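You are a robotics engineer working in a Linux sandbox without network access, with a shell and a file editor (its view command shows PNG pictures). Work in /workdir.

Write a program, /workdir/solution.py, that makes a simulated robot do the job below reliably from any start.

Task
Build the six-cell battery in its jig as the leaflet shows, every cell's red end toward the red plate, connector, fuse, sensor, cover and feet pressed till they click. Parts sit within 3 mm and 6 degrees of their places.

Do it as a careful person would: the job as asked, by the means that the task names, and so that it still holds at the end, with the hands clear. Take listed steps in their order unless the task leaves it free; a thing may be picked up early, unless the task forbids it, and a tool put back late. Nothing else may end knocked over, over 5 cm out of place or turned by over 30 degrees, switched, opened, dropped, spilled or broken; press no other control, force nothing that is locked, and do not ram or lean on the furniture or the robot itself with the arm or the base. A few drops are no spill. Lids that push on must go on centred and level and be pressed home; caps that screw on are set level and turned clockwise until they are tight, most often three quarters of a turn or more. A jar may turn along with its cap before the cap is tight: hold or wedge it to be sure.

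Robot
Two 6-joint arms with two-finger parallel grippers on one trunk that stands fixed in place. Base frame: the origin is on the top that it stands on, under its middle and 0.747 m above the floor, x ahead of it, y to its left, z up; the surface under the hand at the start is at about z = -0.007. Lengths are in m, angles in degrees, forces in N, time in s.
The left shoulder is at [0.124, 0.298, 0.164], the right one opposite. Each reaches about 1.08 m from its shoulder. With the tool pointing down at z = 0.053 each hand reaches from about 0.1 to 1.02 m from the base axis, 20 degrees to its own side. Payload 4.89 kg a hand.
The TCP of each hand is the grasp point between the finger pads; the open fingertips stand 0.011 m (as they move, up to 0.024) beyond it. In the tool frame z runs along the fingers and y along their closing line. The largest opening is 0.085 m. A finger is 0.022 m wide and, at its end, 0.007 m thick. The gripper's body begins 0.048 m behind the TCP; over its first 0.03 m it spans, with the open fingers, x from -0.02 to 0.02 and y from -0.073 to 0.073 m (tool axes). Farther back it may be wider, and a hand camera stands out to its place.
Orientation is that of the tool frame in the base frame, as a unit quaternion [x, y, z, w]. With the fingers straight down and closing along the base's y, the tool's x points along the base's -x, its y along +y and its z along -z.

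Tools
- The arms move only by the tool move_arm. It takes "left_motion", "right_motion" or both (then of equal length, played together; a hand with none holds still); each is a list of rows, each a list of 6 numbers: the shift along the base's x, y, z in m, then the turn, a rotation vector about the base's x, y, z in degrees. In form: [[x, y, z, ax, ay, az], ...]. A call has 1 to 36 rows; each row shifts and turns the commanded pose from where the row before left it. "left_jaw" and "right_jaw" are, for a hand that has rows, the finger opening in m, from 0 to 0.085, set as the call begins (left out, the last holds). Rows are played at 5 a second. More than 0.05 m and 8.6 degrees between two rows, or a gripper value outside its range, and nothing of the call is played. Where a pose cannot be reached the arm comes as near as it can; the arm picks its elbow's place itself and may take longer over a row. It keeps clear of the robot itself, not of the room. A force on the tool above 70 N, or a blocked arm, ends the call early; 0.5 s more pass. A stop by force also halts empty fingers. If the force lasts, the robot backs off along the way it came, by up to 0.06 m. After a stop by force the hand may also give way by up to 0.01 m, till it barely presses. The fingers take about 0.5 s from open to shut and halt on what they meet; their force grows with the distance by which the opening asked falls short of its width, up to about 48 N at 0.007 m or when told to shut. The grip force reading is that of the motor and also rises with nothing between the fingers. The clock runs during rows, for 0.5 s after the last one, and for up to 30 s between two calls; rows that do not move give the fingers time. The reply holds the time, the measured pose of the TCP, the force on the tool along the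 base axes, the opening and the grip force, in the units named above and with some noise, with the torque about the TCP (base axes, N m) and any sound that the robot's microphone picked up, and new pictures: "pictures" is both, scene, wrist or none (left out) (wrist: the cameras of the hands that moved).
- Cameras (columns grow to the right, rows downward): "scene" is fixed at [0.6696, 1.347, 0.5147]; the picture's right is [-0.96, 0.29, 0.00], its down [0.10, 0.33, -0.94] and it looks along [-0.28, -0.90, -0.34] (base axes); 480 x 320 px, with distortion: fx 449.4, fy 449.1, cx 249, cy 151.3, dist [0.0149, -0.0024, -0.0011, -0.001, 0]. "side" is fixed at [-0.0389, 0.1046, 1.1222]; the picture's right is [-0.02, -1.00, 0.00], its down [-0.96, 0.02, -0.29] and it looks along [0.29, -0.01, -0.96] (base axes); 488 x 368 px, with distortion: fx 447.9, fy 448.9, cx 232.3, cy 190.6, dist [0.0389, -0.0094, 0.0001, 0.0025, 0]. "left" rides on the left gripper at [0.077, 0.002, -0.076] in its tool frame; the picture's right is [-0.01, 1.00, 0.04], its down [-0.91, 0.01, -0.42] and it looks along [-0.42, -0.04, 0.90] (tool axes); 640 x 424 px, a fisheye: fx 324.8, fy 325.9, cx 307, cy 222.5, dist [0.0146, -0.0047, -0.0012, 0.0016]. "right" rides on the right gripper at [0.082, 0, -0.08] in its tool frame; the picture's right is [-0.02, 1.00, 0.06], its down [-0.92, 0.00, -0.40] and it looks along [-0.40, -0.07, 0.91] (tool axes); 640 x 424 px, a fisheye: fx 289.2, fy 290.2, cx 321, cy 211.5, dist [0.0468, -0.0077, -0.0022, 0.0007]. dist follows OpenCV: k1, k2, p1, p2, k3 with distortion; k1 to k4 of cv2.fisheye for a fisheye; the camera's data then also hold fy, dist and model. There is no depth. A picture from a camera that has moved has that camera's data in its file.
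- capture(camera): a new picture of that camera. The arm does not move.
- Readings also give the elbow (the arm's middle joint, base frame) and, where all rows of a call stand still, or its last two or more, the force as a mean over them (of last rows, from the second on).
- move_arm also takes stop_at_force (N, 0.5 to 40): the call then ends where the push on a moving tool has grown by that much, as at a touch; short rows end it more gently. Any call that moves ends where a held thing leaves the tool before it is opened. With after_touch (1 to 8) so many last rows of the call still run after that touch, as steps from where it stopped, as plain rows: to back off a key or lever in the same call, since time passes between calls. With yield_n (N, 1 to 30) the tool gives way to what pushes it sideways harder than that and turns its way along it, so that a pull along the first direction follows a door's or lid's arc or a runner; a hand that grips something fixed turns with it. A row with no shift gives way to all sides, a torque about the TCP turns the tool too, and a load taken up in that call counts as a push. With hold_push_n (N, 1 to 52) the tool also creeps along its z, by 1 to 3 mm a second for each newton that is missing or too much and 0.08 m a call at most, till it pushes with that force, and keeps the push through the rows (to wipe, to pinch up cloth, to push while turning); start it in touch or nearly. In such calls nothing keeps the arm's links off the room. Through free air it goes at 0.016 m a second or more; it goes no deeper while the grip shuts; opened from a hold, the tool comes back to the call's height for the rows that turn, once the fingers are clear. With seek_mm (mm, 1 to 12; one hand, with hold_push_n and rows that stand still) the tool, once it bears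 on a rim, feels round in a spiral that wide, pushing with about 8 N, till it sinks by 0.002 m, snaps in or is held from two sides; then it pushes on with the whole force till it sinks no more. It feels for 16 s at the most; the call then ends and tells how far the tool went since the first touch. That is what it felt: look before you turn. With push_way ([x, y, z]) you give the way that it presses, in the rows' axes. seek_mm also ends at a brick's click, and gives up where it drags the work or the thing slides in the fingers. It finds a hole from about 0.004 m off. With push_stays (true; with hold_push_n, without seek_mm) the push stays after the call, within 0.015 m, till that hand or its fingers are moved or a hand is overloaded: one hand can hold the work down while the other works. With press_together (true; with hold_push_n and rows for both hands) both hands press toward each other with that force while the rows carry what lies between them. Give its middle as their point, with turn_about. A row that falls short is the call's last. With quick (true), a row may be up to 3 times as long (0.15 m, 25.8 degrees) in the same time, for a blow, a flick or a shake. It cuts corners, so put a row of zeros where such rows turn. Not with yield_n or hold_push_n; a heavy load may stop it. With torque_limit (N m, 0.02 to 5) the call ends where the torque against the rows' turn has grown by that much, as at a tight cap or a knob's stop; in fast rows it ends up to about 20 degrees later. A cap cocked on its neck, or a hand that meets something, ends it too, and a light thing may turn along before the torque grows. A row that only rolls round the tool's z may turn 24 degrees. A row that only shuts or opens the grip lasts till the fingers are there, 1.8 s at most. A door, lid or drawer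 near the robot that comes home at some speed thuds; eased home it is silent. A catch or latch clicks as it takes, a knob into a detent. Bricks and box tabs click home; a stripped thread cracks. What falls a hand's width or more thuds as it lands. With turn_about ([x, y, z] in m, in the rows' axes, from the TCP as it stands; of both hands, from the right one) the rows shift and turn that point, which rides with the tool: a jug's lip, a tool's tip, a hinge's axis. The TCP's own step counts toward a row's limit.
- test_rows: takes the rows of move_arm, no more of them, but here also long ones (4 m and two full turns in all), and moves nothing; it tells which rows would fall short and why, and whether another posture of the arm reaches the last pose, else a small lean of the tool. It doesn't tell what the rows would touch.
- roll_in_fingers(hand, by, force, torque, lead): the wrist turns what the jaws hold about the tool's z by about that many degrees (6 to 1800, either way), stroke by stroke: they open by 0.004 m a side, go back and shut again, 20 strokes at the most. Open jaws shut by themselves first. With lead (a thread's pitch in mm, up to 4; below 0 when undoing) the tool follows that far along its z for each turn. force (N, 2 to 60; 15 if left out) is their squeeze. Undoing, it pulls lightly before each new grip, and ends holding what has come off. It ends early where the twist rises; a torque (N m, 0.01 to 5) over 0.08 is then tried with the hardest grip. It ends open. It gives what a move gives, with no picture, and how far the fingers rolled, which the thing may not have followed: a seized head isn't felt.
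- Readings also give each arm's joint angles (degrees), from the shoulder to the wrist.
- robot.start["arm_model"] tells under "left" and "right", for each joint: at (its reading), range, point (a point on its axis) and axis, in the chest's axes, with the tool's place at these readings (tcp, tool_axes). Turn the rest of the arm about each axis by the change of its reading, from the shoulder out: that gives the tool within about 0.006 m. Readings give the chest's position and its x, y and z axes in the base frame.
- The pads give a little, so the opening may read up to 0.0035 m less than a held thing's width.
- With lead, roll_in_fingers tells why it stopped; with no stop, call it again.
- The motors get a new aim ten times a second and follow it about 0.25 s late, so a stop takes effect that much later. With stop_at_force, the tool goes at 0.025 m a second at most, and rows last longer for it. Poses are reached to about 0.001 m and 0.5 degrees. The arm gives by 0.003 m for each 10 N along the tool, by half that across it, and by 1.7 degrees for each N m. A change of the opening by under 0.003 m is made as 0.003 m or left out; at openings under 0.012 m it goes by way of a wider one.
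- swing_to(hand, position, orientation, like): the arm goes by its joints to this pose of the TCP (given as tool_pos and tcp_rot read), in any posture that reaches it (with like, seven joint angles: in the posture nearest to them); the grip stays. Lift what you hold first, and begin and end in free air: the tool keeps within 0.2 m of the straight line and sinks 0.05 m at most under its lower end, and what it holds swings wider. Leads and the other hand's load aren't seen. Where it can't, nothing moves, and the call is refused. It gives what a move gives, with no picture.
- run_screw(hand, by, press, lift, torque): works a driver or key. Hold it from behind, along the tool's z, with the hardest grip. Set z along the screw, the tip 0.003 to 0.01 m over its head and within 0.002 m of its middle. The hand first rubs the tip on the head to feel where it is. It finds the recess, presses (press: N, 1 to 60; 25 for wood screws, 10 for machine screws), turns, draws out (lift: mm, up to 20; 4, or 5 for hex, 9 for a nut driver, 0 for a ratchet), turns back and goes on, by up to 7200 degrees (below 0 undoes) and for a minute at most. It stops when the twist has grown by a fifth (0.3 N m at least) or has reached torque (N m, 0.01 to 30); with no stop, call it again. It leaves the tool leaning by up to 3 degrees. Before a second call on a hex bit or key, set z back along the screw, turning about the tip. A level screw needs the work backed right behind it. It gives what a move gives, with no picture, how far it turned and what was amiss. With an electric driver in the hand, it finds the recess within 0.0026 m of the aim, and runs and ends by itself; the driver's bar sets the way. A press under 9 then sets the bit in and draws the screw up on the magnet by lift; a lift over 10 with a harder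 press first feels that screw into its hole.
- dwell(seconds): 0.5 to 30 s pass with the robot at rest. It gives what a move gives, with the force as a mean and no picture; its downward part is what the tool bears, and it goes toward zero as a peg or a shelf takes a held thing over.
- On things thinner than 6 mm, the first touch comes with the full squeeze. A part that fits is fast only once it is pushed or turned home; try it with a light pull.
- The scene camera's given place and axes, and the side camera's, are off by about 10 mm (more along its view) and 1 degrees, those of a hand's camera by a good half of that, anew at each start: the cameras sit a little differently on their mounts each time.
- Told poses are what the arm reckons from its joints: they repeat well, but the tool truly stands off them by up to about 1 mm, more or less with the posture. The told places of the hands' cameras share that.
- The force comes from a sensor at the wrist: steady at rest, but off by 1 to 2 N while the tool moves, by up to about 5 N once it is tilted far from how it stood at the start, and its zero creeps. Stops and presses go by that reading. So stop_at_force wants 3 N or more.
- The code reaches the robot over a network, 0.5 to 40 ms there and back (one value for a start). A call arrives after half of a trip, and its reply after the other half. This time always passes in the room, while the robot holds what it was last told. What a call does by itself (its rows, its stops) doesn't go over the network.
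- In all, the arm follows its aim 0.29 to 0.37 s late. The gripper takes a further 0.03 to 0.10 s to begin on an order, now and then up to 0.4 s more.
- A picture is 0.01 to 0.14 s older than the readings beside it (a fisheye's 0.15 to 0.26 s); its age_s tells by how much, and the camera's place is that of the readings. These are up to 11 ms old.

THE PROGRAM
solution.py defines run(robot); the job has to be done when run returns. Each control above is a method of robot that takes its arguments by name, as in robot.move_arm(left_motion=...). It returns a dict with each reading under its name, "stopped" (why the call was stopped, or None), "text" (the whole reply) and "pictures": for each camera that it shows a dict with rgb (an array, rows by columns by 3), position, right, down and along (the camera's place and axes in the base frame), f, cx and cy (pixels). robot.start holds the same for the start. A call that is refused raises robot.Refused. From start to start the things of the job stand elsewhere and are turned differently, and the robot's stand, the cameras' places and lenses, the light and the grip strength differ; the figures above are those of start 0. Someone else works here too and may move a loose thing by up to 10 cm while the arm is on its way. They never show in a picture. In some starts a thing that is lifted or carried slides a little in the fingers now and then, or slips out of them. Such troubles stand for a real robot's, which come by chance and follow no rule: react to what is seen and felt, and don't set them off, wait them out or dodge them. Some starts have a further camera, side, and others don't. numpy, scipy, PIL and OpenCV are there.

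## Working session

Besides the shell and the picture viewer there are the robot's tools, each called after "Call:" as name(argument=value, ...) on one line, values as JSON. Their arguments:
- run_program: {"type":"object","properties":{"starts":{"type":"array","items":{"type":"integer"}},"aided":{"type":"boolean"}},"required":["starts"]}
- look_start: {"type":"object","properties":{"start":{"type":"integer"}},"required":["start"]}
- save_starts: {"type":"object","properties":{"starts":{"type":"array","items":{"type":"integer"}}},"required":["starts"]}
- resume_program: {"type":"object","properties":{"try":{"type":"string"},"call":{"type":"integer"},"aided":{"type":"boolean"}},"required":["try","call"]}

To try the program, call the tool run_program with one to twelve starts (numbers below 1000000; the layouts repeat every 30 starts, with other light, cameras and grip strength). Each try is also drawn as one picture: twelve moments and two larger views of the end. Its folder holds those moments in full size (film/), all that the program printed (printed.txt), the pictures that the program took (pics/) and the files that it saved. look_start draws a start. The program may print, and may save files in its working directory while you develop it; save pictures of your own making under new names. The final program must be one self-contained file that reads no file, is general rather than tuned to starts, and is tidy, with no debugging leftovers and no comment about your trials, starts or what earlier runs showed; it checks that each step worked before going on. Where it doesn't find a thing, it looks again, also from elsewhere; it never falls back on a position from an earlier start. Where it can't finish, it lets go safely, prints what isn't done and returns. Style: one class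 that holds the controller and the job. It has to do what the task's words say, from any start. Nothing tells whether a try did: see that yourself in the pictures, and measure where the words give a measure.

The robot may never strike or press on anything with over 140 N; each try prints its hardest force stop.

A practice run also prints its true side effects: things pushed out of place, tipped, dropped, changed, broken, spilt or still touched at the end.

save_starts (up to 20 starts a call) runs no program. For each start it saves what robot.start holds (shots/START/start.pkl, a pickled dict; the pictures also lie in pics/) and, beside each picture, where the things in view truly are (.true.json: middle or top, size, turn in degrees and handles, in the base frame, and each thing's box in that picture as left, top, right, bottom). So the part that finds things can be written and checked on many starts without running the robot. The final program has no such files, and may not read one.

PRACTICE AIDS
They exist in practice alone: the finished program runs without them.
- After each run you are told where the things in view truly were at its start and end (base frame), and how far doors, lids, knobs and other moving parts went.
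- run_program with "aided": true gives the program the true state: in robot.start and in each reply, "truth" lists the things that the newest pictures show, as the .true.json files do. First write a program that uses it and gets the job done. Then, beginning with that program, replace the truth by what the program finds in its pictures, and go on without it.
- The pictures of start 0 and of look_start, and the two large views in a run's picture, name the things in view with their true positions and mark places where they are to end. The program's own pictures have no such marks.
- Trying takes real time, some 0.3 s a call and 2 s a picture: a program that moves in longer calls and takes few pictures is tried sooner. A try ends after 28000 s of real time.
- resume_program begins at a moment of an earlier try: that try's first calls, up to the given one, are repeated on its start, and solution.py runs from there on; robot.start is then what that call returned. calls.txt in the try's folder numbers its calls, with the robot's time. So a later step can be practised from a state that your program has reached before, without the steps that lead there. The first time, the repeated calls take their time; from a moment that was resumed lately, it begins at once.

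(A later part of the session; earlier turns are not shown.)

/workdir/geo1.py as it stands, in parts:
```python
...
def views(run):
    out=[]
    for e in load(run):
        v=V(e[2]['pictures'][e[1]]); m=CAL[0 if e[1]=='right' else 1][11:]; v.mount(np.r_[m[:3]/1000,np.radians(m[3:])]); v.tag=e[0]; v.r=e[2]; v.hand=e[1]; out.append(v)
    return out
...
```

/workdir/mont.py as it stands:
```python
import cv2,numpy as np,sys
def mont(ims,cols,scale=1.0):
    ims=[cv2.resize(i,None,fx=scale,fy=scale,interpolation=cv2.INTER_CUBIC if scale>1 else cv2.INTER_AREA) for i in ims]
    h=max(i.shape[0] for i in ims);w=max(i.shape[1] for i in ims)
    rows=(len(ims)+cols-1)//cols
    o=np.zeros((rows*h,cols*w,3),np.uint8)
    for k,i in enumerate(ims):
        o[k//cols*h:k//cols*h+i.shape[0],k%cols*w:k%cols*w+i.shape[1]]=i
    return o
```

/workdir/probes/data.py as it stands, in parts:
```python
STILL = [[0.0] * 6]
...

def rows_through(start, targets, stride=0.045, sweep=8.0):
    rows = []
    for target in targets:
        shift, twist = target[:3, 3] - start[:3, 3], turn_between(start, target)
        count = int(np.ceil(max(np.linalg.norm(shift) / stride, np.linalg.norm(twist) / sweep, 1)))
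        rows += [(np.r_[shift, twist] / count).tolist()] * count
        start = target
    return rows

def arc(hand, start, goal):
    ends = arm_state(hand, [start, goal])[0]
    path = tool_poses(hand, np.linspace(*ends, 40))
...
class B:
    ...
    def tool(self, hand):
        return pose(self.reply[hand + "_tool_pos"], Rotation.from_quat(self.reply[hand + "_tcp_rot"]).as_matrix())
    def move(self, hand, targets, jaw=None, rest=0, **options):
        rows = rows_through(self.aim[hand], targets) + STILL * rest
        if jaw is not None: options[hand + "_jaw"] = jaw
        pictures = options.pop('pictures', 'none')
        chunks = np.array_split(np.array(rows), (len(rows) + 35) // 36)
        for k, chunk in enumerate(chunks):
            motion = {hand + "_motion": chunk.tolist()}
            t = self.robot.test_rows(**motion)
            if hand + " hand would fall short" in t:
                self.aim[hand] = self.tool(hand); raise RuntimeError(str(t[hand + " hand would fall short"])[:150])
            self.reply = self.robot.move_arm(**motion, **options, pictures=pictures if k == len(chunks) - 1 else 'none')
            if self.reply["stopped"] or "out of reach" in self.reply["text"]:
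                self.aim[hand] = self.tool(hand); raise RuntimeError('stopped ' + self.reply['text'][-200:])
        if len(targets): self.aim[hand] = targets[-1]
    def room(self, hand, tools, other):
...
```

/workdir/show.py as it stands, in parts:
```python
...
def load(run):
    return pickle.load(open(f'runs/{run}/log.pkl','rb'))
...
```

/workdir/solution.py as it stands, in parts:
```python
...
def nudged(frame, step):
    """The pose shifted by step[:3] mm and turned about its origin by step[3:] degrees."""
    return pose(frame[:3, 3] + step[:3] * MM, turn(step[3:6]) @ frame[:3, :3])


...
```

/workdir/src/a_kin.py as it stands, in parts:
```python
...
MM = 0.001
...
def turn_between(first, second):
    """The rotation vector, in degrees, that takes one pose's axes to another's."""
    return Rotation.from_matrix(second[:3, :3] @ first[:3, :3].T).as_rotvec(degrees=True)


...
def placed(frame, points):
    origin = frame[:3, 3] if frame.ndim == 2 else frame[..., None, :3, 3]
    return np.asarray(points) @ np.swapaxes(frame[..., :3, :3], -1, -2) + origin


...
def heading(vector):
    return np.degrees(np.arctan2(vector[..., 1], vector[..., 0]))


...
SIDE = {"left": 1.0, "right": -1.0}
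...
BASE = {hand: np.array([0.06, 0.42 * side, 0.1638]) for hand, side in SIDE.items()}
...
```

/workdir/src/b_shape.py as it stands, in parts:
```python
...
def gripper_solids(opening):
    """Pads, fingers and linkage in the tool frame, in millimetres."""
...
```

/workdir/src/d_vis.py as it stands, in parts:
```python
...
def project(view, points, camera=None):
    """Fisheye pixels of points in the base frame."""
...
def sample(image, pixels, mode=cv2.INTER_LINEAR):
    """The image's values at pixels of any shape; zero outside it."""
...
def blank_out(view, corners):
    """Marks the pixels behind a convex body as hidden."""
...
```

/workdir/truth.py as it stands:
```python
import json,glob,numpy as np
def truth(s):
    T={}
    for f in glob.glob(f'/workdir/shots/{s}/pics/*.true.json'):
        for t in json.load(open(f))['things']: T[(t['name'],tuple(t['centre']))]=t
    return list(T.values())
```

Call:
run_program(starts=[30,31], aided=true)

```text
start 30: the program ran to its end; ended at 212 s after 140 calls; force stops 0; side effects: none; picture: runs/009_start30/film.png
truly, at the start (base frame, m): battery shell middle [0.549, 0.39, 0.006], turned 153.0 degrees; minus plate middle [0.433, 0.182, 0.001], turned -5.0 degrees; link plate middle [0.336, 0.498, 0.007], turned -177.0 degrees; link plate middle [0.22, 0.351, 0.001], turned -22.0 degrees; plus plate middle [0.408, 0.55, 0.007], turned -7.0 degrees; battery cell middle [0.186, 0.032, 0.001], turned 56.0 degrees; battery cell middle [0.106, -0.259, 0.001], turned 149.0 degrees; battery cell middle [0.503, -0.368, 0.001], turned 53.0 degrees; battery cell middle [0.328, -0.097, 0.007], turned 44.0 degrees; battery cell middle [0.259, -0.329, 0.007], turned 75.0 degrees; battery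 cell middle [0.47, -0.072, 0.006], turned 82.0 degrees; protection board middle [0.12, -0.106, 0.001], turned 149.0 degrees; battery connector middle [0.187, 0.151, -0.004], turned -98.0 degrees; thermal fuse middle [0.495, 0.06, -0.004], turned -139.0 degrees; heat sensor middle [0.168, -0.042, -0.004], turned 91.0 degrees; battery cover middle [0.386, 0.404, 0.005], turned 75.0 degrees
truly, at the end (base frame, m): battery shell middle [0.549, 0.39, 0.006], turned 153.0 degrees; minus plate middle [0.433, 0.182, 0.001], turned -5.0 degrees; link plate middle [0.336, 0.498, 0.007], turned -177.0 degrees; link plate middle [0.22, 0.351, 0.001], turned -22.0 degrees; plus plate middle [0.408, 0.55, 0.007], turned -7.0 degrees; battery cell middle [0.186, 0.032, 0.001], turned 56.0 degrees; battery cell middle [0.106, -0.259, 0.001], turned 149.0 degrees; battery cell middle [0.503, -0.368, 0.001], turned 53.0 degrees; battery cell middle [0.328, -0.097, 0.007], turned 44.0 degrees; battery cell middle [0.259, -0.329, 0.007], turned 75.0 degrees; battery cell middle [0.47, -0.072, 0.006], turned 82.0 degrees; protection board middle [0.12, -0.106, 0.001], turned 149.0 degrees; battery connector middle [0.187, 0.151, -0.004], turned -98.0 degrees; thermal fuse middle [0.495, 0.06, -0.004], turned -139.0 degrees; heat sensor middle [0.168, -0.042, -0.004], turned 91.0 degrees; battery cover middle [0.386, 0.404, 0.005], turned 75.0 degrees
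jig [0.33  0.104 0.004] -92.0
66 views 16 things 211.7

start 31: the program ran to its end; ended at 212 s after 140 calls; force stops 0; side effects: none; picture: runs/009_start31/film.png
truly, at the start (base frame, m): battery shell middle [0.267, 0.282, 0.015], turned -92.0 degrees; minus plate middle [0.389, 0.116, 0.008], turned 2.0 degrees; link plate middle [0.231, -0.414, 0.015], turned 163.0 degrees; link plate middle [0.033, 0.139, 0.008], turned 33.0 degrees; plus plate middle [0.14, 0.304, 0.014], turned -126.0 degrees; battery cell middle [0.491, -0.314, 0.009], turned -140.0 degrees; battery cell middle [0.238, -0.347, 0.015], turned 5.0 degrees; battery cell middle [0.515, -0.41, 0.009], turned -76.0 degrees; battery cell middle [0.179, -0.214, 0.015], turned -111.0 degrees; battery cell middle [0.224, -0.478, 0.015], turned 136.0 degrees; battery cell middle [0.369, 0.008, 0.009], turned -95.0 degrees; protection board middle [0.426, -0.538, 0.009], turned 102.0 degrees; battery connector middle [0.129, 0.031, 0.004], turned 150.0 degrees; thermal fuse middle [0.276, -0.201, 0.01], turned 159.0 degrees; heat sensor middle [0.282, -0.246, 0.01], turned 37.0 degrees; battery cover middle [0.38, 0.331, 0.012], turned -69.0 degrees
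truly, at the end (base frame, m): battery shell middle [0.267, 0.282, 0.015], turned -92.0 degrees; minus plate middle [0.389, 0.116, 0.008], turned 2.0 degrees; link plate middle [0.231, -0.414, 0.015], turned 163.0 degrees; link plate middle [0.033, 0.139, 0.008], turned 33.0 degrees; plus plate middle [0.14, 0.304, 0.014], turned -126.0 degrees; battery cell middle [0.491, -0.314, 0.009], turned -140.0 degrees; battery cell middle [0.238, -0.347, 0.015], turned 5.0 degrees; battery cell middle [0.515, -0.41, 0.009], turned -76.0 degrees; battery cell middle [0.179, -0.214, 0.015], turned -111.0 degrees; battery cell middle [0.224, -0.478, 0.015], turned 136.0 degrees; battery cell middle [0.369, 0.008, 0.009], turned -95.0 degrees; protection board middle [0.426, -0.538, 0.009], turned 102.0 degrees; battery connector middle [0.129, 0.031, 0.004], turned 150.0 degrees; thermal fuse middle [0.276, -0.201, 0.01], turned 159.0 degrees; heat sensor middle [0.282, -0.246, 0.01], turned 37.0 degrees; battery cover middle [0.38, 0.331, 0.012], turned -69.0 degrees
jig [ 0.246 -0.02   0.004] -88.0
66 views 16 things 212.0
```

```bash
cd /workdir && cat >> dev.py <<'E'
SCALES=[.9411,1.0353,.964,.9341,1.0653,.9982,.9893,1.0653,1.046,1.0224,.9982,.9862,.9995,.924,1.0782,1.003,1.0617,1.0653,.9706,.9862,.9862,.9507,1.0782,.9965,.9965,1.0484,.9341,1.0417,.9965,1.0288]
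def wake(v):
    if not hasattr(v,'image'):
        v.image=cv2.imdecode(v.png,1).astype(np.float32)
        v.lit=np.ones((424,640),np.float32); v.clear=v.lit.copy()
        for _,c in gripper_solids(v.opening): blank_out(v,placed(v.tool,c*MM))
    return v
def data(s):
    return pickle.load(open(sorted(glob.glob(f'/workdir/runs/*_start{s}/views.pkl'))[0],'rb'))
E
cat > t1.py <<'E'
from dev import *
for s in (30,31):
    jig,vs=data(s)
    print([len(v.truth) for v in vs]); print({t['name'] for v in vs for t in v.truth})
    for v in vs[:26]:
        wake(v); p=project(v,placed(v.tool,np.array([[11,s*(v.opening*500+4.5),z] for s in (1,-1) for z in (-10,-5,0)])*MM)); im=v.image
        g=(im[...,1]>1.15*im[...,0])&(im[...,1]>30); 
        print(v.hand,v.tag,'pad',np.median(sample(im,p),0),'green',np.median(im[g],0),'mean',im.mean((0,1)),'p98',np.percentile(im.reshape(-1,3),98,axis=0), 'err',(v.tool[:3,3]-v.aim[:3,3])*1000) if s==31 else 0
E
python t1.py; grep -l "rubber foot" shots/*/pics/*.true.json | wc -l; python -c "
from truth import *
print([(s,t) for s in range(30) for t in truth(s) if 'foot' in t['name']][:3])"
```

```text
[16, 16, 16, 16, 16, 16, 16, 16, 16, 16, 16, 16, 16, 16, 16, 16, 16, 16, 16, 16, 16, 16, 16, 16, 16, 16, 16, 16, 16, 16, 16, 16, 16, 16, 16, 16, 16, 16, 16, 16, 16, 16, 16, 16, 16, 16, 16, 16, 16, 16, 16, 16, 16, 16, 16, 16, 16, 16, 16, 16, 16, 16, 16, 16, 16, 16]
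{'battery shell', 'battery cover', 'battery cell', 'link plate', 'heat sensor', 'minus plate', 'plus plate', 'battery connector', 'thermal fuse', 'protection board'}
[16, 16, 16, 16, 16, 16, 16, 16, 16, 16, 16, 16, 16, 16, 16, 16, 16, 16, 16, 16, 16, 16, 16, 16, 16, 16, 16, 16, 16, 16, 16, 16, 16, 16, 16, 16, 16, 16, 16, 16, 16, 16, 16, 16, 16, 16, 16, 16, 16, 16, 16, 16, 16, 16, 16, 16, 16, 16, 16, 16, 16, 16, 16, 16, 16, 16]
{'battery shell', 'battery cover', 'battery cell', 'link plate', 'heat sensor', 'minus plate', 'plus plate', 'battery connector', 'thermal fuse', 'protection board'}
right survey pad [107.51 107.15 106.19] green [64. 90. 86.] mean [ 91.78 101.14  97.48] p98 [255. 255. 255.] err [-0.46 -0.16  0.  ]
right survey pad [121.65 122.93 122.67] green [ 75. 107. 103.] mean [118.58 127.59 122.07] p98 [255. 255. 255.] err [-0.21 -0.06 -0.1 ]
right survey pad [127.54 128.43 128.89] green [ 79. 113. 108.] mean [145.16 151.43 146.24] p98 [255. 255. 255.] err [ 0.15 -0.    0.2 ]
right survey pad [116.07 116.92 115.89] green [64. 91. 87.] mean [131.46 141.57 139.41] p98 [255. 255. 255.] err [ 0.27 -0.01 -0.5 ]
right survey pad [110.47 108.4  107.82] green [67. 97. 92.] mean [113.75 127.52 125.3 ] p98 [255. 255. 255.] err [ 0.15 -0.17 -0.1 ]
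right survey pad [106.83 109.52 108.71] green [ 74. 106. 101.] mean [ 94.88 105.4  101.53] p98 [255. 255. 255.] err [-0.13  0.29  0.3 ]
right survey pad [102.21 104.44 104.  ] green [69. 98. 94.] mean [80.9  89.86 84.88] p98 [237. 241. 249.] err [-0.06  0.39 -0.4 ]
left survey pad [46.98 47.36 46.04] green [60. 82. 78.] mean [83.02 83.59 78.33] p98 [164. 152. 141.] err [-0.06  0.11  0.2 ]
left survey pad [65.12 64.74 63.62] green [64. 89. 84.] mean [89.84 93.81 88.76] p98 [168. 162. 166.] err [-0.03  0.21 -0.3 ]
left survey pad [55.79 54.07 53.37] green [55. 79. 74.] mean [84.75 92.6  89.28] p98 [218. 219. 224.] err [-0.25 -0.13  0.  ]
left survey pad [59.71 60.08 59.82] green [50. 72. 68.] mean [ 92.79 100.98  99.03] p98 [239. 241. 246.] err [-0.33  0.31  0.1 ]
left survey pad [58.54 57.68 57.18] green [49. 71. 66.] mean [93.27 97.02 94.25] p98 [207. 209. 213.] err [-0.15  0.4   0.4 ]
left survey pad [52.36 52.25 51.51] green [63. 91. 86.] mean [ 99.08 104.47 100.04] p98 [220. 218. 221.] err [-0.31  0.46 -0.4 ]
left survey pad [52.35 52.38 51.09] green [61. 87. 81.] mean [80.22 88.65 85.64] p98 [220. 220. 226.] err [ 0.14  0.56 -0.1 ]
left jig pad [42.94 44.14 42.22] green [59. 86. 81.] mean [105.92 101.16  91.4 ] p98 [221. 220. 224.] err [-0.09  0.56 -0.24]
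left jig pad [75.65 74.44 70.26] green [65. 96. 90.] mean [116.78 109.8   95.5 ] p98 [239. 239. 244.] err [ 0.02  0.31 -0.16]
left jig pad [40.29 39.59 37.18] green [65. 93. 88.] mean [95.76 95.08 84.77] p98 [233. 231. 231.] err [-0.23  0.33 -0.42]
left jig pad [66.6  67.2  64.58] green [66. 96. 90.] mean [98.67 97.85 86.79] p98 [224. 223. 224.] err [-0.27 -0.33 -0.42]
left jig pad [57.61 55.78 52.75] green [64. 92. 87.] mean [91.75 91.71 81.63] p98 [222. 221. 227.] err [0.11 0.42 1.63]
left leaflet pad [34.62 32.5  30.24] green [53. 78. 73.] mean [118.07 119.67 116.39] p98 [213. 210. 212.] err [-0.04 -0.44  1.13]
left ('battery cell', (0.369, 0.008, 0.009)) pad [35.88 34.05 32.16] green [50. 73. 68.] mean [90.11 94.83 90.49] p98 [216. 214. 215.] err [-0.53 -0.01  1.28]
left ('battery cell', (0.369, 0.008, 0.009)) pad [35.7  36.21 34.41] green [48. 70. 66.] mean [90.92 89.04 80.71] p98 [194. 189. 187.] err [-0.06  0.36  1.45]
left ('minus plate', (0.389, 0.116, 0.008)) pad [39.34 39.47 38.54] green [54. 78. 73.] mean [98.   98.93 91.95] p98 [207. 206. 212.] err [-0.16 -0.1   1.36]
left ('minus plate', (0.389, 0.116, 0.008)) pad [50.67 50.76 50.11] green [62. 87. 82.] mean [104.26 107.78 100.55] p98 [228. 221. 220.] err [-0.18 -0.41  2.06]
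left ('tray', (np.float64(0.3350853392274319), np.float64(0.2943004968731893), np.float64(0.004))) pad [48.39 48.71 48.22] green [56. 82. 77.] mean [105.03 110.99 110.96] p98 [232. 234. 239.] err [-0.64 -0.04  1.86]
left ('tray', (np.float64(0.3350853392274319), np.float64(0.2943004968731893), np.float64(0.004))) pad [39.39 38.23 38.72] green [52. 76. 71.] mean [103.74 108.8  107.09] p98 [241. 243. 248.] err [-0.18 -0.22  1.79]
8
[(9, {'name': 'rubber foot', 'centre': [0.272, 0.011, 0.013], 'size': [0.014, 0.014, 0.016], 'yaw': -29.0, 'tilt': 0, 'foot_top_z': [0.005, 0.021], 'box': [-17, 101, -5, 115]}), (10, {'name': 'rubber foot', 'centre': [0.275, -0.445, 0.005], 'size': [0.014, 0.014, 0.015], 'yaw': -173.0, 'tilt': 0, 'foot_top_z': [-0.003, 0.013]}), (10, {'name': 'rubber foot', 'centre': [0.458, -0.396, -0.001], 'size': [0.014, 0.014, 0.015], 'yaw': -14.0, 'tilt': 0, 'foot_top_z': [-0.009, 0.007], 'box': [13, 125, 23, 136]})]
```

```bash
cd /workdir && cat > t1.py <<'E'
from dev import *
for s in (30,31):
    jig,vs=data(s)
    for h in SIDE:
        w=[v for v in vs if v.hand==h]
        E=np.array([np.r_[(v.tool[:3,3]-v.aim[:3,3])*1000,turn_between(v.aim,v.tool)] for v in w])
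        print(s,h); 
        for k in range(3): print(' '.join('%4.1f'%x for x in E[:,k]))
        print('rot max',np.abs(E[:,3:]).max(0))
    print([v.joints for v in vs[16:20]])
E
python t1.py; sed -n 30,48p runs/009_start31/calls.txt | tr '\n' ';'
```

```text
30 left
 0.2 -0.2  0.0 -0.6 -0.1 -0.0  0.0 -0.2  0.1 -0.1 -0.1 -0.1  0.1 -0.3  0.3  0.1  0.8 -0.3  0.5  0.4  0.6 -0.3 -0.4  0.2 -0.0 -0.2 -0.4 -0.2 -0.3  0.1 -0.3 -0.7 -0.0 -0.0 -0.4
 0.1  0.0 -0.3  0.2  0.1  0.9  0.9  0.7  0.3  0.7  0.2  0.8  0.1  0.4 -0.1  0.1  0.5  0.1  0.4  0.6  0.3 -0.2 -0.1  0.2  0.2  0.5  0.3  0.3  0.3  0.6  0.2  0.4  0.1  0.7  0.2
 0.2 -0.4 -0.1  0.3  0.3 -0.3  0.1 -0.2  0.5  1.0  0.6  0.6  0.7  1.3  0.7  0.6  0.9  0.8  0.3  0.9  0.6  0.4  0.1  0.5  0.1 -0.1  0.5  0.0  0.5 -0.5  1.1  1.3  1.2  1.6  1.6
rot max [0.25 0.34 0.34]
30 right
-0.4 -0.2 -0.4 -0.0 -0.2 -0.1 -0.3 -0.4 -0.3  0.1  0.2  0.4  0.3 -0.4  0.2 -0.2  0.3 -0.3  0.3  0.1  0.2  0.1  0.4  0.4 -0.4 -0.0  0.0 -0.1  0.4  0.3  0.3
 0.1  0.4  0.2  0.5  0.1  0.4  0.8  0.4  0.2 -0.5  0.1 -0.1 -0.7 -0.0 -0.4 -0.3 -0.1 -0.5 -0.3 -0.6 -0.2 -0.8 -1.1 -0.5 -0.6 -0.6 -0.3 -0.9 -0.1 -0.8 -1.0
-0.3 -0.2  0.1 -0.1  0.3 -0.2  0.1 -0.2  0.4  0.2 -0.1 -0.4 -0.6  0.3 -0.5 -0.4  0.1  0.1 -0.7 -0.4 -1.1 -1.2 -1.2 -1.1 -1.5 -1.2 -1.4 -1.4 -1.4 -1.0 -0.6
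rot max [0.22 0.34 0.34]
[[39.9, 6.0, 0.0, 121.1, 120.5, 97.6, -49.6], [18.8, -8.5, 0.0, 138.6, 133.6, 80.5, 109.0], [30.1, -2.1, 0.0, 127.0, 120.3, 91.2, 165.2], [30.3, -4.0, 0.0, 113.4, 128.9, 100.8, 28.3]]
31 left
-0.1 -0.0 -0.3 -0.3 -0.1 -0.3  0.1 -0.1  0.0 -0.2 -0.3  0.1 -0.0 -0.5 -0.1 -0.2 -0.2 -0.6 -0.2 -0.4 -0.4 -0.5 -0.5 -0.6 -1.1 -0.7 -0.6 -0.6 -0.0 -0.7 -0.8
 0.1  0.2 -0.1  0.3  0.4  0.5  0.6  0.6  0.3  0.3 -0.3  0.4 -0.4 -0.0  0.4 -0.1 -0.4 -0.0 -0.2  0.4  0.2  0.3 -0.5 -0.5 -0.4 -0.9 -0.6  0.2 -0.8 -0.2 -0.8
 0.2 -0.3  0.0  0.1  0.4 -0.4 -0.1 -0.2 -0.2 -0.4 -0.4  1.6  1.1  1.3  1.5  1.4  2.1  1.9  1.8  1.8  1.4  1.3  1.2  1.7  0.9  1.3  0.4  0.7  0.8  0.6  0.4
rot max [0.27 0.34 0.26]
31 right
-0.5 -0.2  0.2  0.3  0.1 -0.1 -0.1 -0.3  0.3 -0.3  0.2 -0.2  0.3  0.1 -0.2  0.1 -0.3 -0.1 -0.3 -0.2  0.5 -0.1  0.1 -1.1 -0.4 -0.1 -0.2 -0.7 -0.3 -0.9 -0.6 -0.3 -0.0 -0.4  0.1
-0.2 -0.1 -0.0 -0.0 -0.2  0.3  0.4 -0.1 -0.1  0.3 -0.1  1.3  1.7  1.2  2.2  2.1  1.6  1.6  1.2  1.4  1.7  1.7  1.5  1.7  1.6  1.7  1.9  1.4  1.9  1.8  2.5  1.2  1.8  2.1  1.7
 0.0 -0.1  0.2 -0.5 -0.1  0.3 -0.4  0.1 -0.1 -0.5 -0.2 -0.9 -0.9 -1.0 -1.2 -1.0 -1.0 -0.3 -1.4 -0.6 -0.4 -0.3 -0.4 -0.8 -0.4 -0.5 -0.4 -0.5 -0.6 -0.3 -0.4 -1.0 -0.5 -0.8 -0.4
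rot max [0.3  0.32 0.34]
[[56.4, 14.3, 0.0, 109.7, 115.7, 95.5, -33.3], [43.4, -0.5, 0.0, 131.9, 138.4, 82.7, 133.9], [49.4, 6.1, 0.0, 117.6, 119.0, 88.5, -160.8], [47.6, 0.1, 0.0, 107.9, 123.4, 106.1, 45.1]]
30 35.0 s move_arm;31 35.0 s test_rows;32 37.5 s move_arm;33 37.6 s test_rows;34 42.3 s move_arm;35 42.4 s test_rows;36 48.3 s move_arm;37 48.4 s test_rows;38 53.3 s move_arm;39 53.3 s test_rows;40 58.0 s move_arm;41 58.1 s test_rows;42 64.8 s move_arm;43 64.9 s test_rows;44 67.0 s move_arm;45 67.1 s test_rows;46 71.6 s move_arm;47 71.7 s test_rows;48 73.4 s move_arm;
```

```bash
cd /workdir && python - <<'E'
s=open('probes/data.py').read()
a=s.index('def rows_through'); b=s.index('def arc')
s=s[:a]+'''def rows_through(start, targets, stride=0.045, sweep=8.0):
    rows = []
    for target in targets:
        count = max(np.linalg.norm((target - start)[:3, 3]) / stride, np.linalg.norm(turn_between(start, target)) / sweep, 1)
        for left in range(int(np.ceil(count)), 0, -1):
            step = (np.r_[(target - start)[:3, 3] / MM, turn_between(start, target)] / left).round(1)
            rows.append(np.r_[step[:3] * MM, step[3:]].tolist())
            start = nudged(start, step)
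    return rows, start

'''+s[b:]
s=s.replace("rows = rows_through(self.aim[hand], targets) + STILL * rest","rows, end = rows_through(self.aim[hand], targets); rows += STILL * rest").replace("if len(targets): self.aim[hand] = targets[-1]","self.aim[hand] = end")
open('probes/data.py','w').write(s)
E
cat src/*.py probes/data.py > solution.py
```

```text
(no output)
```

Call:
run_program(starts=[32,33,34,35,36,37,38,39,40,41], aided=true)

```text
start 32: the program ran to its end; ended at 205 s after 140 calls; force stops 0; side effects: none; picture: runs/010_start32/film.png
truly, at the start (base frame, m): battery shell middle [0.432, 0.364, 0.009], turned 52.0 degrees; minus plate middle [0.184, 0.235, 0.002], turned 50.0 degrees; link plate middle [0.34, 0.394, 0.008], turned -145.0 degrees; link plate middle [0.222, 0.158, 0.002], turned 167.0 degrees; plus plate middle [0.249, 0.42, 0.002], turned -36.0 degrees; battery cell middle [0.21, -0.053, 0.002], turned 78.0 degrees; battery cell middle [0.278, -0.09, 0.002], turned -162.0 degrees; battery cell middle [0.435, 0.112, 0.002], turned 135.0 degrees; battery cell middle [0.469, -0.43, 0.002], turned -144.0 degrees; battery cell middle [0.257, -0.369, 0.008], turned -68.0 degrees; battery cell middle [0.385, -0.467, 0.002], turned -115.0 degrees; protection board middle [0.438, -0.028, 0.002], turned 106.0 degrees; battery connector middle [0.297, -0.178, 0.003], turned -2.0 degrees; thermal fuse middle [0.11, -0.108, -0.003], turned -49.0 degrees; battery cover middle [0.318, 0.543, 0.003], turned 170.0 degrees; rubber foot middle [0.556, -0.3, 0.001], turned 104.0 degrees
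truly, at the end (base frame, m): battery shell middle [0.432, 0.364, 0.009], turned 52.0 degrees; minus plate middle [0.184, 0.235, 0.002], turned 50.0 degrees; link plate middle [0.34, 0.394, 0.008], turned -145.0 degrees; link plate middle [0.222, 0.158, 0.002], turned 167.0 degrees; plus plate middle [0.249, 0.42, 0.002], turned -36.0 degrees; battery cell middle [0.21, -0.053, 0.002], turned 78.0 degrees; battery cell middle [0.278, -0.09, 0.002], turned -162.0 degrees; battery cell middle [0.435, 0.112, 0.002], turned 135.0 degrees; battery cell middle [0.469, -0.43, 0.002], turned -144.0 degrees; battery cell middle [0.257, -0.369, 0.008], turned -68.0 degrees; battery cell middle [0.385, -0.467, 0.002], turned -115.0 degrees; protection board middle [0.438, -0.028, 0.002], turned 106.0 degrees; battery connector middle [0.297, -0.178, 0.003], turned -2.0 degrees; thermal fuse middle [0.11, -0.108, -0.003], turned -49.0 degrees; battery cover middle [0.318, 0.543, 0.003], turned 170.0 degrees; rubber foot middle [0.381, -0.091, 0.001], turned -40.0 degrees
jig [0.328 0.062 0.004] -100.0
68 views 17 things 205.4

start 33: the program ran to its end; ended at 213 s after 138 calls; force stops 0; side effects: none; picture: runs/010_start33/film.png
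truly, at the start (base frame, m): battery shell middle [0.401, 0.31, 0.011], turned 72.0 degrees; minus plate middle [0.439, 0.03, 0.004], turned -114.0 degrees; link plate middle [0.293, 0.316, 0.01], turned 75.0 degrees; link plate middle [0.306, 0.161, 0.01], turned 89.0 degrees; plus plate middle [0.219, 0.374, 0.004], turned -66.0 degrees; battery cell middle [0.171, 0.05, 0.004], turned -131.0 degrees; battery cell middle [0.234, -0.163, 0.004], turned -176.0 degrees; battery cell middle [0.373, -0.071, 0.004], turned -60.0 degrees; battery cell middle [0.48, -0.4, 0.004], turned 169.0 degrees; battery cell middle [0.353, -0.546, 0.004], turned -15.0 degrees; battery cell middle [0.086, -0.175, 0.004], turned 97.0 degrees; protection board middle [0.295, -0.386, 0.01], turned -29.0 degrees; battery connector middle [0.349, -0.189, 0.0], turned 65.0 degrees; thermal fuse middle [0.079, -0.009, 0.0], turned 120.0 degrees; heat sensor middle [0.361, -0.302, 0.004], turned -103.0 degrees; battery cover middle [0.483, 0.186, 0.006], turned -112.0 degrees
truly, at the end (base frame, m): battery shell middle [0.401, 0.31, 0.011], turned 72.0 degrees; minus plate middle [0.439, 0.03, 0.004], turned -114.0 degrees; link plate middle [0.293, 0.316, 0.01], turned 75.0 degrees; link plate middle [0.306, 0.161, 0.01], turned 89.0 degrees; plus plate middle [0.219, 0.374, 0.004], turned -66.0 degrees; battery cell middle [0.171, 0.05, 0.004], turned -131.0 degrees; battery cell middle [0.234, -0.163, 0.004], turned -176.0 degrees; battery cell middle [0.373, -0.071, 0.004], turned -60.0 degrees; battery cell middle [0.48, -0.4, 0.004], turned 169.0 degrees; battery cell middle [0.353, -0.546, 0.004], turned -15.0 degrees; battery cell middle [0.086, -0.175, 0.004], turned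 97.0 degrees; protection board middle [0.295, -0.386, 0.01], turned -29.0 degrees; battery connector middle [0.349, -0.189, 0.0], turned 65.0 degrees; thermal fuse middle [0.079, -0.009, 0.0], turned 120.0 degrees; heat sensor middle [0.361, -0.302, 0.004], turned -103.0 degrees; battery cover middle [0.483, 0.186, 0.006], turned -112.0 degrees
jig [ 0.264 -0.014  0.004] -102.0
('heat sensor', (0.361, -0.302, 0.004)) right no way
65 views 16 things 212.8

start 34: the program ran to its end; ended at 196 s after 138 calls; force stops 0; side effects: none; picture: runs/010_start34/film.png
truly, at the start (base frame, m): battery shell middle [0.483, 0.231, 0.014], turned 71.0 degrees; minus plate middle [0.44, -0.064, 0.007], turned -168.0 degrees; link plate middle [0.125, 0.143, 0.007], turned -149.0 degrees; link plate middle [0.282, 0.023, 0.013], turned -53.0 degrees; plus plate middle [0.124, 0.184, 0.007], turned -88.0 degrees; battery cell middle [0.257, -0.155, 0.008], turned 107.0 degrees; battery cell middle [0.152, -0.367, 0.008], turned 117.0 degrees; battery cell middle [0.442, -0.139, 0.008], turned -170.0 degrees; battery cell middle [0.442, -0.23, 0.008], turned -106.0 degrees; battery cell middle [0.404, -0.425, 0.014], turned 92.0 degrees; battery cell middle [0.271, -0.426, 0.014], turned -141.0 degrees; protection board middle [0.43, -0.583, 0.019], turned 115.0 degrees; battery connector middle [0.18, -0.076, 0.002], turned -2.0 degrees; thermal fuse middle [0.385, -0.538, 0.008], turned 146.0 degrees; heat sensor middle [0.393, -0.587, 0.008], turned 0.0 degrees; battery cover middle [0.371, 0.173, 0.01], turned 76.0 degrees
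truly, at the end (base frame, m): battery shell middle [0.483, 0.231, 0.014], turned 71.0 degrees; minus plate middle [0.44, -0.064, 0.007], turned -168.0 degrees; link plate middle [0.125, 0.143, 0.007], turned -149.0 degrees; link plate middle [0.282, 0.023, 0.013], turned -53.0 degrees; plus plate middle [0.124, 0.184, 0.007], turned -88.0 degrees; battery cell middle [0.257, -0.155, 0.008], turned 107.0 degrees; battery cell middle [0.152, -0.367, 0.008], turned 117.0 degrees; battery cell middle [0.442, -0.139, 0.008], turned -170.0 degrees; battery cell middle [0.442, -0.23, 0.008], turned -106.0 degrees; battery cell middle [0.404, -0.425, 0.014], turned 92.0 degrees; battery cell middle [0.271, -0.426, 0.014], turned -141.0 degrees; protection board middle [0.43, -0.583, 0.019], turned 115.0 degrees; battery connector middle [0.18, -0.076, 0.002], turned -2.0 degrees; thermal fuse middle [0.385, -0.538, 0.008], turned 146.0 degrees; heat sensor middle [0.393, -0.587, 0.008], turned 0.0 degrees; battery cover middle [0.371, 0.173, 0.01], turned 76.0 degrees
jig [ 0.342 -0.16   0.004] -88.0
66 views 16 things 196.2

start 35: the program ran to its end; ended at 196 s after 140 calls; force stops 0; side effects: none; picture: runs/010_start35/film.png
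truly, at the start (base frame, m): battery shell middle [0.397, 0.311, 0.011], turned 79.0 degrees; minus plate middle [0.643, 0.278, 0.004], turned -163.0 degrees; link plate middle [0.221, 0.338, 0.004], turned -71.0 degrees; link plate middle [0.45, 0.109, 0.004], turned -67.0 degrees; plus plate middle [0.35, 0.435, 0.01], turned -27.0 degrees; battery cell middle [0.151, -0.038, 0.005], turned 166.0 degrees; battery cell middle [0.109, -0.101, 0.005], turned -73.0 degrees; battery cell middle [0.192, 0.068, 0.005], turned -64.0 degrees; battery cell middle [0.522, -0.292, 0.005], turned -76.0 degrees; battery cell middle [0.368, -0.481, 0.005], turned 16.0 degrees; battery cell middle [0.215, -0.285, 0.011], turned 111.0 degrees; protection board middle [0.356, -0.352, 0.011], turned -15.0 degrees; battery connector middle [0.405, -0.161, 0.006], turned -27.0 degrees; thermal fuse middle [0.28, -0.226, 0.006], turned -61.0 degrees; heat sensor middle [0.515, -0.39, 0.0], turned -137.0 degrees; battery cover middle [0.558, 0.378, 0.006], turned 85.0 degrees
truly, at the end (base frame, m): battery shell middle [0.397, 0.311, 0.011], turned 79.0 degrees; minus plate middle [0.643, 0.278, 0.004], turned -163.0 degrees; link plate middle [0.221, 0.338, 0.004], turned -71.0 degrees; link plate middle [0.45, 0.109, 0.004], turned -67.0 degrees; plus plate middle [0.35, 0.435, 0.01], turned -27.0 degrees; battery cell middle [0.151, -0.038, 0.005], turned 166.0 degrees; battery cell middle [0.109, -0.101, 0.005], turned -73.0 degrees; battery cell middle [0.192, 0.068, 0.005], turned -64.0 degrees; battery cell middle [0.522, -0.292, 0.005], turned -76.0 degrees; battery cell middle [0.368, -0.481, 0.005], turned 16.0 degrees; battery cell middle [0.215, -0.285, 0.011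], turned 111.0 degrees; protection board middle [0.356, -0.352, 0.011], turned -15.0 degrees; battery connector middle [0.405, -0.161, 0.006], turned -27.0 degrees; thermal fuse middle [0.28, -0.226, 0.006], turned -61.0 degrees; heat sensor middle [0.515, -0.39, 0.0], turned -137.0 degrees; battery cover middle [0.558, 0.378, 0.006], turned 85.0 degrees
jig [0.352 0.054 0.004] -100.0
66 views 16 things 195.8

start 36: the program ran to its end; ended at 191 s after 136 calls; force stops 0; side effects: none; picture: runs/010_start36/film.png
truly, at the start (base frame, m): battery shell middle [0.4, 0.346, 0.014], turned -88.0 degrees; minus plate middle [0.45, 0.111, 0.007], turned 147.0 degrees; link plate middle [0.266, 0.426, 0.007], turned -160.0 degrees; link plate middle [0.179, 0.101, 0.007], turned -84.0 degrees; plus plate middle [0.304, 0.314, 0.013], turned 98.0 degrees; battery cell middle [0.276, -0.088, 0.011], turned -160.0 degrees; battery cell middle [0.166, -0.134, 0.011], turned -35.0 degrees; battery cell middle [0.436, -0.006, 0.008], turned 116.0 degrees; battery cell middle [0.417, -0.484, 0.008], turned 43.0 degrees; battery cell middle [0.337, -0.348, 0.014], turned 80.0 degrees; battery cell middle [0.441, -0.146, 0.014], turned -16.0 degrees; protection board middle [0.45, -0.247, 0.002], turned 76.0 degrees; battery connector middle [0.248, -0.224, 0.009], turned -49.0 degrees; thermal fuse middle [0.256, -0.293, 0.009], turned -111.0 degrees; heat sensor middle [0.156, 0.04, 0.003], turned -18.0 degrees; battery cover middle [0.576, 0.427, 0.011], turned 13.0 degrees
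truly, at the end (base frame, m): battery shell middle [0.4, 0.346, 0.014], turned -88.0 degrees; minus plate middle [0.45, 0.111, 0.007], turned 147.0 degrees; link plate middle [0.266, 0.426, 0.007], turned -160.0 degrees; link plate middle [0.179, 0.101, 0.007], turned -84.0 degrees; plus plate middle [0.304, 0.314, 0.013], turned 98.0 degrees; battery cell middle [0.276, -0.088, 0.011], turned -160.0 degrees; battery cell middle [0.166, -0.134, 0.011], turned -35.0 degrees; battery cell middle [0.436, -0.006, 0.008], turned 116.0 degrees; battery cell middle [0.417, -0.484, 0.008], turned 43.0 degrees; battery cell middle [0.337, -0.348, 0.014], turned 80.0 degrees; battery cell middle [0.441, -0.146, 0.014], turned -16.0 degrees; protection board middle [0.45, -0.247, 0.002], turned 76.0 degrees; battery connector middle [0.248, -0.224, 0.009], turned -49.0 degrees; thermal fuse middle [0.256, -0.293, 0.009], turned -111.0 degrees; heat sensor middle [0.156, 0.04, 0.003], turned -18.0 degrees; battery cover middle [0.576, 0.427, 0.011], turned 13.0 degrees
jig [0.328 0.062 0.004] -102.0
66 views 16 things 190.9

start 37: the program ran to its end; ended at 201 s after 140 calls; force stops 0; side effects: none; picture: runs/010_start37/film.png
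truly, at the start (base frame, m): battery shell middle [0.526, 0.196, 0.007], turned 39.0 degrees; minus plate middle [0.383, 0.164, 0.006], turned -26.0 degrees; link plate middle [0.115, 0.116, 0.0], turned 75.0 degrees; link plate middle [0.438, -0.072, 0.0], turned 140.0 degrees; plus plate middle [0.455, 0.318, 0.003], turned -170.0 degrees; battery cell middle [0.197, -0.112, 0.0], turned -72.0 degrees; battery cell middle [0.407, -0.216, 0.0], turned 24.0 degrees; battery cell middle [0.159, -0.194, 0.0], turned -123.0 degrees; battery cell middle [0.458, -0.328, 0.007], turned -98.0 degrees; battery cell middle [0.281, -0.641, 0.0], turned -166.0 degrees; battery cell middle [0.206, -0.422, 0.007], turned 111.0 degrees; protection board middle [0.257, -0.55, 0.007], turned 62.0 degrees; battery connector middle [0.4, -0.32, 0.001], turned -146.0 degrees; thermal fuse middle [0.399, -0.459, 0.001], turned -112.0 degrees; heat sensor middle [0.4, -0.531, 0.001], turned -179.0 degrees; battery cover middle [0.266, 0.325, 0.001], turned -4.0 degrees
truly, at the end (base frame, m): battery shell middle [0.526, 0.196, 0.007], turned 39.0 degrees; minus plate middle [0.383, 0.164, 0.006], turned -26.0 degrees; link plate middle [0.115, 0.116, 0.0], turned 75.0 degrees; link plate middle [0.438, -0.072, 0.0], turned 140.0 degrees; plus plate middle [0.455, 0.318, 0.003], turned -170.0 degrees; battery cell middle [0.197, -0.112, 0.0], turned -72.0 degrees; battery cell middle [0.407, -0.216, 0.0], turned 24.0 degrees; battery cell middle [0.159, -0.194, 0.0], turned -123.0 degrees; battery cell middle [0.458, -0.328, 0.007], turned -98.0 degrees; battery cell middle [0.281, -0.641, 0.0], turned -166.0 degrees; battery cell middle [0.206, -0.422, 0.007], turned 111.0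 degrees; protection board middle [0.257, -0.55, 0.007], turned 62.0 degrees; battery connector middle [0.4, -0.32, 0.001], turned -146.0 degrees; thermal fuse middle [0.399, -0.459, 0.001], turned -112.0 degrees; heat sensor middle [0.4, -0.531, 0.001], turned -179.0 degrees; battery cover middle [0.266, 0.325, 0.001], turned -4.0 degrees
jig [ 0.326 -0.146  0.004] -96.00000000000001
67 views 17 things 200.7

start 38: the program ran to its end; ended at 199 s after 140 calls; force stops 0; side effects: none; picture: runs/010_start38/film.png
truly, at the start (base frame, m): battery shell middle [0.606, 0.369, 0.005], turned -54.0 degrees; minus plate middle [0.464, 0.088, 0.0], turned 150.0 degrees; link plate middle [0.314, 0.447, 0.006], turned -63.0 degrees; link plate middle [0.257, 0.361, 0.0], turned -69.0 degrees; plus plate middle [0.213, 0.467, 0.0], turned 118.0 degrees; battery cell middle [0.23, -0.192, 0.006], turned 131.0 degrees; battery cell middle [0.425, -0.394, 0.006], turned 120.0 degrees; battery cell middle [0.435, -0.001, 0.0], turned -172.0 degrees; battery cell middle [0.446, -0.492, 0.0], turned -129.0 degrees; battery cell middle [0.501, -0.242, 0.0], turned -121.0 degrees; battery cell middle [0.211, -0.319, 0.006], turned -60.0 degrees; protection board middle [0.302, -0.143, 0.006], turned 23.0 degrees; battery connector middle [0.133, 0.089, -0.005], turned -61.0 degrees; thermal fuse middle [0.373, -0.334, 0.001], turned -167.0 degrees; heat sensor middle [0.413, -0.054, -0.005], turned -36.0 degrees; battery cover middle [0.429, 0.344, 0.003], turned 84.0 degrees
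truly, at the end (base frame, m): battery shell middle [0.606, 0.369, 0.005], turned -54.0 degrees; minus plate middle [0.464, 0.088, 0.0], turned 150.0 degrees; link plate middle [0.314, 0.447, 0.006], turned -63.0 degrees; link plate middle [0.257, 0.361, 0.0], turned -69.0 degrees; plus plate middle [0.213, 0.467, 0.0], turned 118.0 degrees; battery cell middle [0.23, -0.192, 0.006], turned 131.0 degrees; battery cell middle [0.425, -0.394, 0.006], turned 120.0 degrees; battery cell middle [0.435, -0.001, 0.0], turned -172.0 degrees; battery cell middle [0.446, -0.492, 0.0], turned -129.0 degrees; battery cell middle [0.501, -0.242, 0.0], turned -121.0 degrees; battery cell middle [0.211, -0.319, 0.006], turned -60.0 degrees; protection board middle [0.302, -0.143, 0.006], turned 23.0 degrees; battery connector middle [0.133, 0.089, -0.005], turned -61.0 degrees; thermal fuse middle [0.373, -0.334, 0.001], turned -167.0 degrees; heat sensor middle [0.413, -0.054, -0.005], turned -36.0 degrees; battery cover middle [0.429, 0.344, 0.003], turned 84.0 degrees
jig [0.338 0.062 0.004] -100.0
68 views 17 things 199.3

start 39: the simulator could not run this start; take another

start 40: the program ran to its end; ended at 226 s after 140 calls; force stops 0; side effects: none; picture: runs/010_start40/film.png
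truly, at the start (base frame, m): battery shell middle [0.287, 0.253, 0.007], turned -92.0 degrees; link plate middle [0.294, 0.393, 0.006], turned 97.0 degrees; link plate middle [0.12, -0.118, 0.0], turned 171.0 degrees; plus plate middle [0.048, 0.256, 0.0], turned 79.0 degrees; battery cell middle [0.221, -0.617, 0.0], turned -86.0 degrees; battery cell middle [0.177, -0.425, 0.006], turned -50.0 degrees; battery cell middle [0.31, -0.346, 0.006], turned 91.0 degrees; battery cell middle [0.421, -0.202, 0.0], turned 118.0 degrees; battery cell middle [0.538, -0.317, 0.0], turned -36.0 degrees; battery cell middle [0.255, -0.586, 0.0], turned 155.0 degrees; protection board middle [0.213, -0.307, 0.006], turned 28.0 degrees; battery connector middle [0.395, -0.057, -0.005], turned 140.0 degrees; thermal fuse middle [0.15, -0.245, -0.001], turned -122.0 degrees; heat sensor middle [0.427, -0.545, -0.005], turned -108.0 degrees; battery cover middle [0.452, 0.334, 0.001], turned -60.0 degrees; rubber foot middle [0.275, -0.445, 0.005], turned -173.0 degrees
truly, at the end (base frame, m): battery shell middle [0.287, 0.253, 0.007], turned -92.0 degrees; link plate middle [0.294, 0.393, 0.006], turned 97.0 degrees; link plate middle [0.12, -0.118, 0.0], turned 171.0 degrees; plus plate middle [0.048, 0.256, 0.0], turned 79.0 degrees; battery cell middle [0.221, -0.617, 0.0], turned -86.0 degrees; battery cell middle [0.177, -0.425, 0.006], turned -50.0 degrees; battery cell middle [0.31, -0.346, 0.006], turned 91.0 degrees; battery cell middle [0.421, -0.202, 0.0], turned 118.0 degrees; battery cell middle [0.538, -0.317, 0.0], turned -36.0 degrees; battery cell middle [0.255, -0.586, 0.0], turned 155.0 degrees; protection board middle [0.213, -0.307, 0.006], turned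 28.0 degrees; battery connector middle [0.395, -0.057, -0.005], turned 140.0 degrees; thermal fuse middle [0.15, -0.245, -0.001], turned -122.0 degrees; heat sensor middle [0.427, -0.545, -0.005], turned -108.0 degrees; battery cover middle [0.452, 0.334, 0.001], turned -60.0 degrees; rubber foot middle [0.275, -0.445, 0.005], turned -173.0 degrees
jig [ 0.262 -0.052  0.004] -92.0
no view battery cell
68 views 18 things 226.0

start 41: the program ran to its end; ended at 193 s after 136 calls; force stops 0; side effects: none; picture: runs/010_start41/film.png
truly, at the start (base frame, m): battery shell middle [0.239, 0.332, 0.009], turned -78.0 degrees; minus plate middle [0.151, 0.03, 0.002], turned -45.0 degrees; link plate middle [0.173, 0.289, 0.008], turned -172.0 degrees; link plate middle [0.197, 0.176, 0.008], turned -90.0 degrees; plus plate middle [0.135, 0.237, 0.006], turned 98.0 degrees; battery cell middle [0.21, -0.11, 0.002], turned 132.0 degrees; battery cell middle [0.434, -0.429, 0.008], turned 128.0 degrees; battery cell middle [0.395, 0.04, 0.002], turned 158.0 degrees; battery cell middle [0.606, -0.307, 0.002], turned 60.0 degrees; battery cell middle [0.178, -0.198, 0.002], turned 106.0 degrees; battery cell middle [0.295, -0.19, 0.008], turned 22.0 degrees; protection board middle [0.279, -0.423, 0.008], turned -38.0 degrees; battery connector middle [0.391, -0.041, -0.003], turned 114.0 degrees; thermal fuse middle [0.442, -0.356, 0.004], turned -86.0 degrees; heat sensor middle [0.131, -0.063, -0.003], turned 173.0 degrees; battery cover middle [0.352, 0.339, 0.005], turned -83.0 degrees
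truly, at the end (base frame, m): battery shell middle [0.239, 0.332, 0.009], turned -78.0 degrees; minus plate middle [0.151, 0.03, 0.002], turned -45.0 degrees; link plate middle [0.173, 0.289, 0.008], turned -172.0 degrees; link plate middle [0.197, 0.176, 0.008], turned -90.0 degrees; plus plate middle [0.135, 0.237, 0.006], turned 98.0 degrees; battery cell middle [0.21, -0.11, 0.002], turned 132.0 degrees; battery cell middle [0.434, -0.429, 0.008], turned 128.0 degrees; battery cell middle [0.395, 0.04, 0.002], turned 158.0 degrees; battery cell middle [0.606, -0.307, 0.002], turned 60.0 degrees; battery cell middle [0.178, -0.198, 0.002], turned 106.0 degrees; battery cell middle [0.295, -0.19, 0.008], turned 22.0 degrees; protection board middle [0.279, -0.423, 0.008], turned -38.0 degrees; battery connector middle [0.391, -0.041, -0.003], turned 114.0 degrees; thermal fuse middle [0.442, -0.356, 0.004], turned -86.0 degrees; heat sensor middle [0.131, -0.063, -0.003], turned 173.0 degrees; battery cover middle [0.352, 0.339, 0.005], turned -83.0 degrees
jig [0.286 0.004 0.004] -78.0
66 views 16 things 193.1
```

```bash
cd /workdir
cat > t1.py <<'E'
from dev import *
for s in (32,33,34,35,36,37):
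    jig,vs=data(s)
    for h in SIDE:
        w=[v for v in vs if v.hand==h]
        E=np.array([np.r_[(v.tool[:3,3]-v.aim[:3,3])*1000,turn_between(v.aim,v.tool)] for v in w])
        print(s,h,E[:10].mean(0),E[-10:].mean(0),E[-10:].std(0))
ims=[]
for s in (30,31,32,33,34,35,36,37,38,40,41):
    jig,vs=data(s)
    for h in SIDE: ims.append(wake([v for v in vs if v.hand==h and v.tag=='survey' and abs(heading(v.tool[:3,3]-BASE[h])*SIDE[h]+36)<3][0]).image[:,:,::-1].astype(np.uint8))
cv2.imwrite('v/a.png',mont(ims,5,.48))
E
python t1.py
```

```text
32 left [-0.01  0.15 -0.07 -0.05 -0.02 -0.02] [-0.05  0.27 -0.05 -0.05 -0.04 -0.02] [0.26 0.23 0.36 0.13 0.14 0.13]
32 right [-0.08  0.33 -0.07 -0.03 -0.02 -0.09] [-0.07  0.13  0.14 -0.03 -0.04 -0.07] [0.22 0.32 0.29 0.09 0.12 0.13]
33 left [-0.1   0.14  0.08  0.   -0.04 -0.01] [ 0.05  0.15 -0.04 -0.02  0.04 -0.03] [0.2  0.27 0.26 0.11 0.08 0.11]
33 right [ 0.1   0.08 -0.02  0.06 -0.01  0.03] [ 0.06  0.08 -0.07  0.03 -0.02  0.08] [0.17 0.3  0.28 0.14 0.12 0.11]
34 left [-0.27 -0.27 -0.17  0.03 -0.02 -0.11] [-0.09 -0.18 -0.05  0.05  0.07 -0.06] [0.26 0.3  0.28 0.11 0.11 0.13]
34 right [-0.22 -0.22 -0.11  0.03  0.09 -0.08] [-0.37 -0.1   0.11 -0.02 -0.04 -0.08] [0.3  0.15 0.16 0.17 0.13 0.09]
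35 left [ 0.09 -0.08 -0.13 -0.02  0.05 -0.06] [ 0.22 -0.11  0.13 -0.01 -0.08  0.01] [0.21 0.31 0.31 0.12 0.09 0.11]
35 right [-0.2  -0.28  0.11 -0.02  0.04 -0.1 ] [-0.1  -0.26  0.22 -0.02  0.01 -0.01] [0.28 0.26 0.26 0.17 0.16 0.15]
36 left [ 0.11 -0.14  0.22  0.03 -0.06 -0.01] [ 0.1  -0.03  0.04  0.03 -0.02 -0.05] [0.21 0.2  0.21 0.17 0.07 0.15]
36 right [-0.17 -0.04 -0.03 -0.02  0.03  0.02] [-0.12 -0.03 -0.08 -0.03  0.09 -0.04] [0.23 0.26 0.32 0.13 0.12 0.16]
37 left [-0.24  0.11  0.28 -0.02  0.05 -0.  ] [-0.31  0.06  0.26 -0.02 -0.05 -0.08] [0.23 0.25 0.23 0.14 0.1  0.11]
37 right [-0.17 -0.08 -0.24  0.08 -0.02  0.01] [ 0.09 -0.05 -0.07  0.01 -0.06  0.04] [0.19 0.26 0.25 0.12 0.11 0.13]
```

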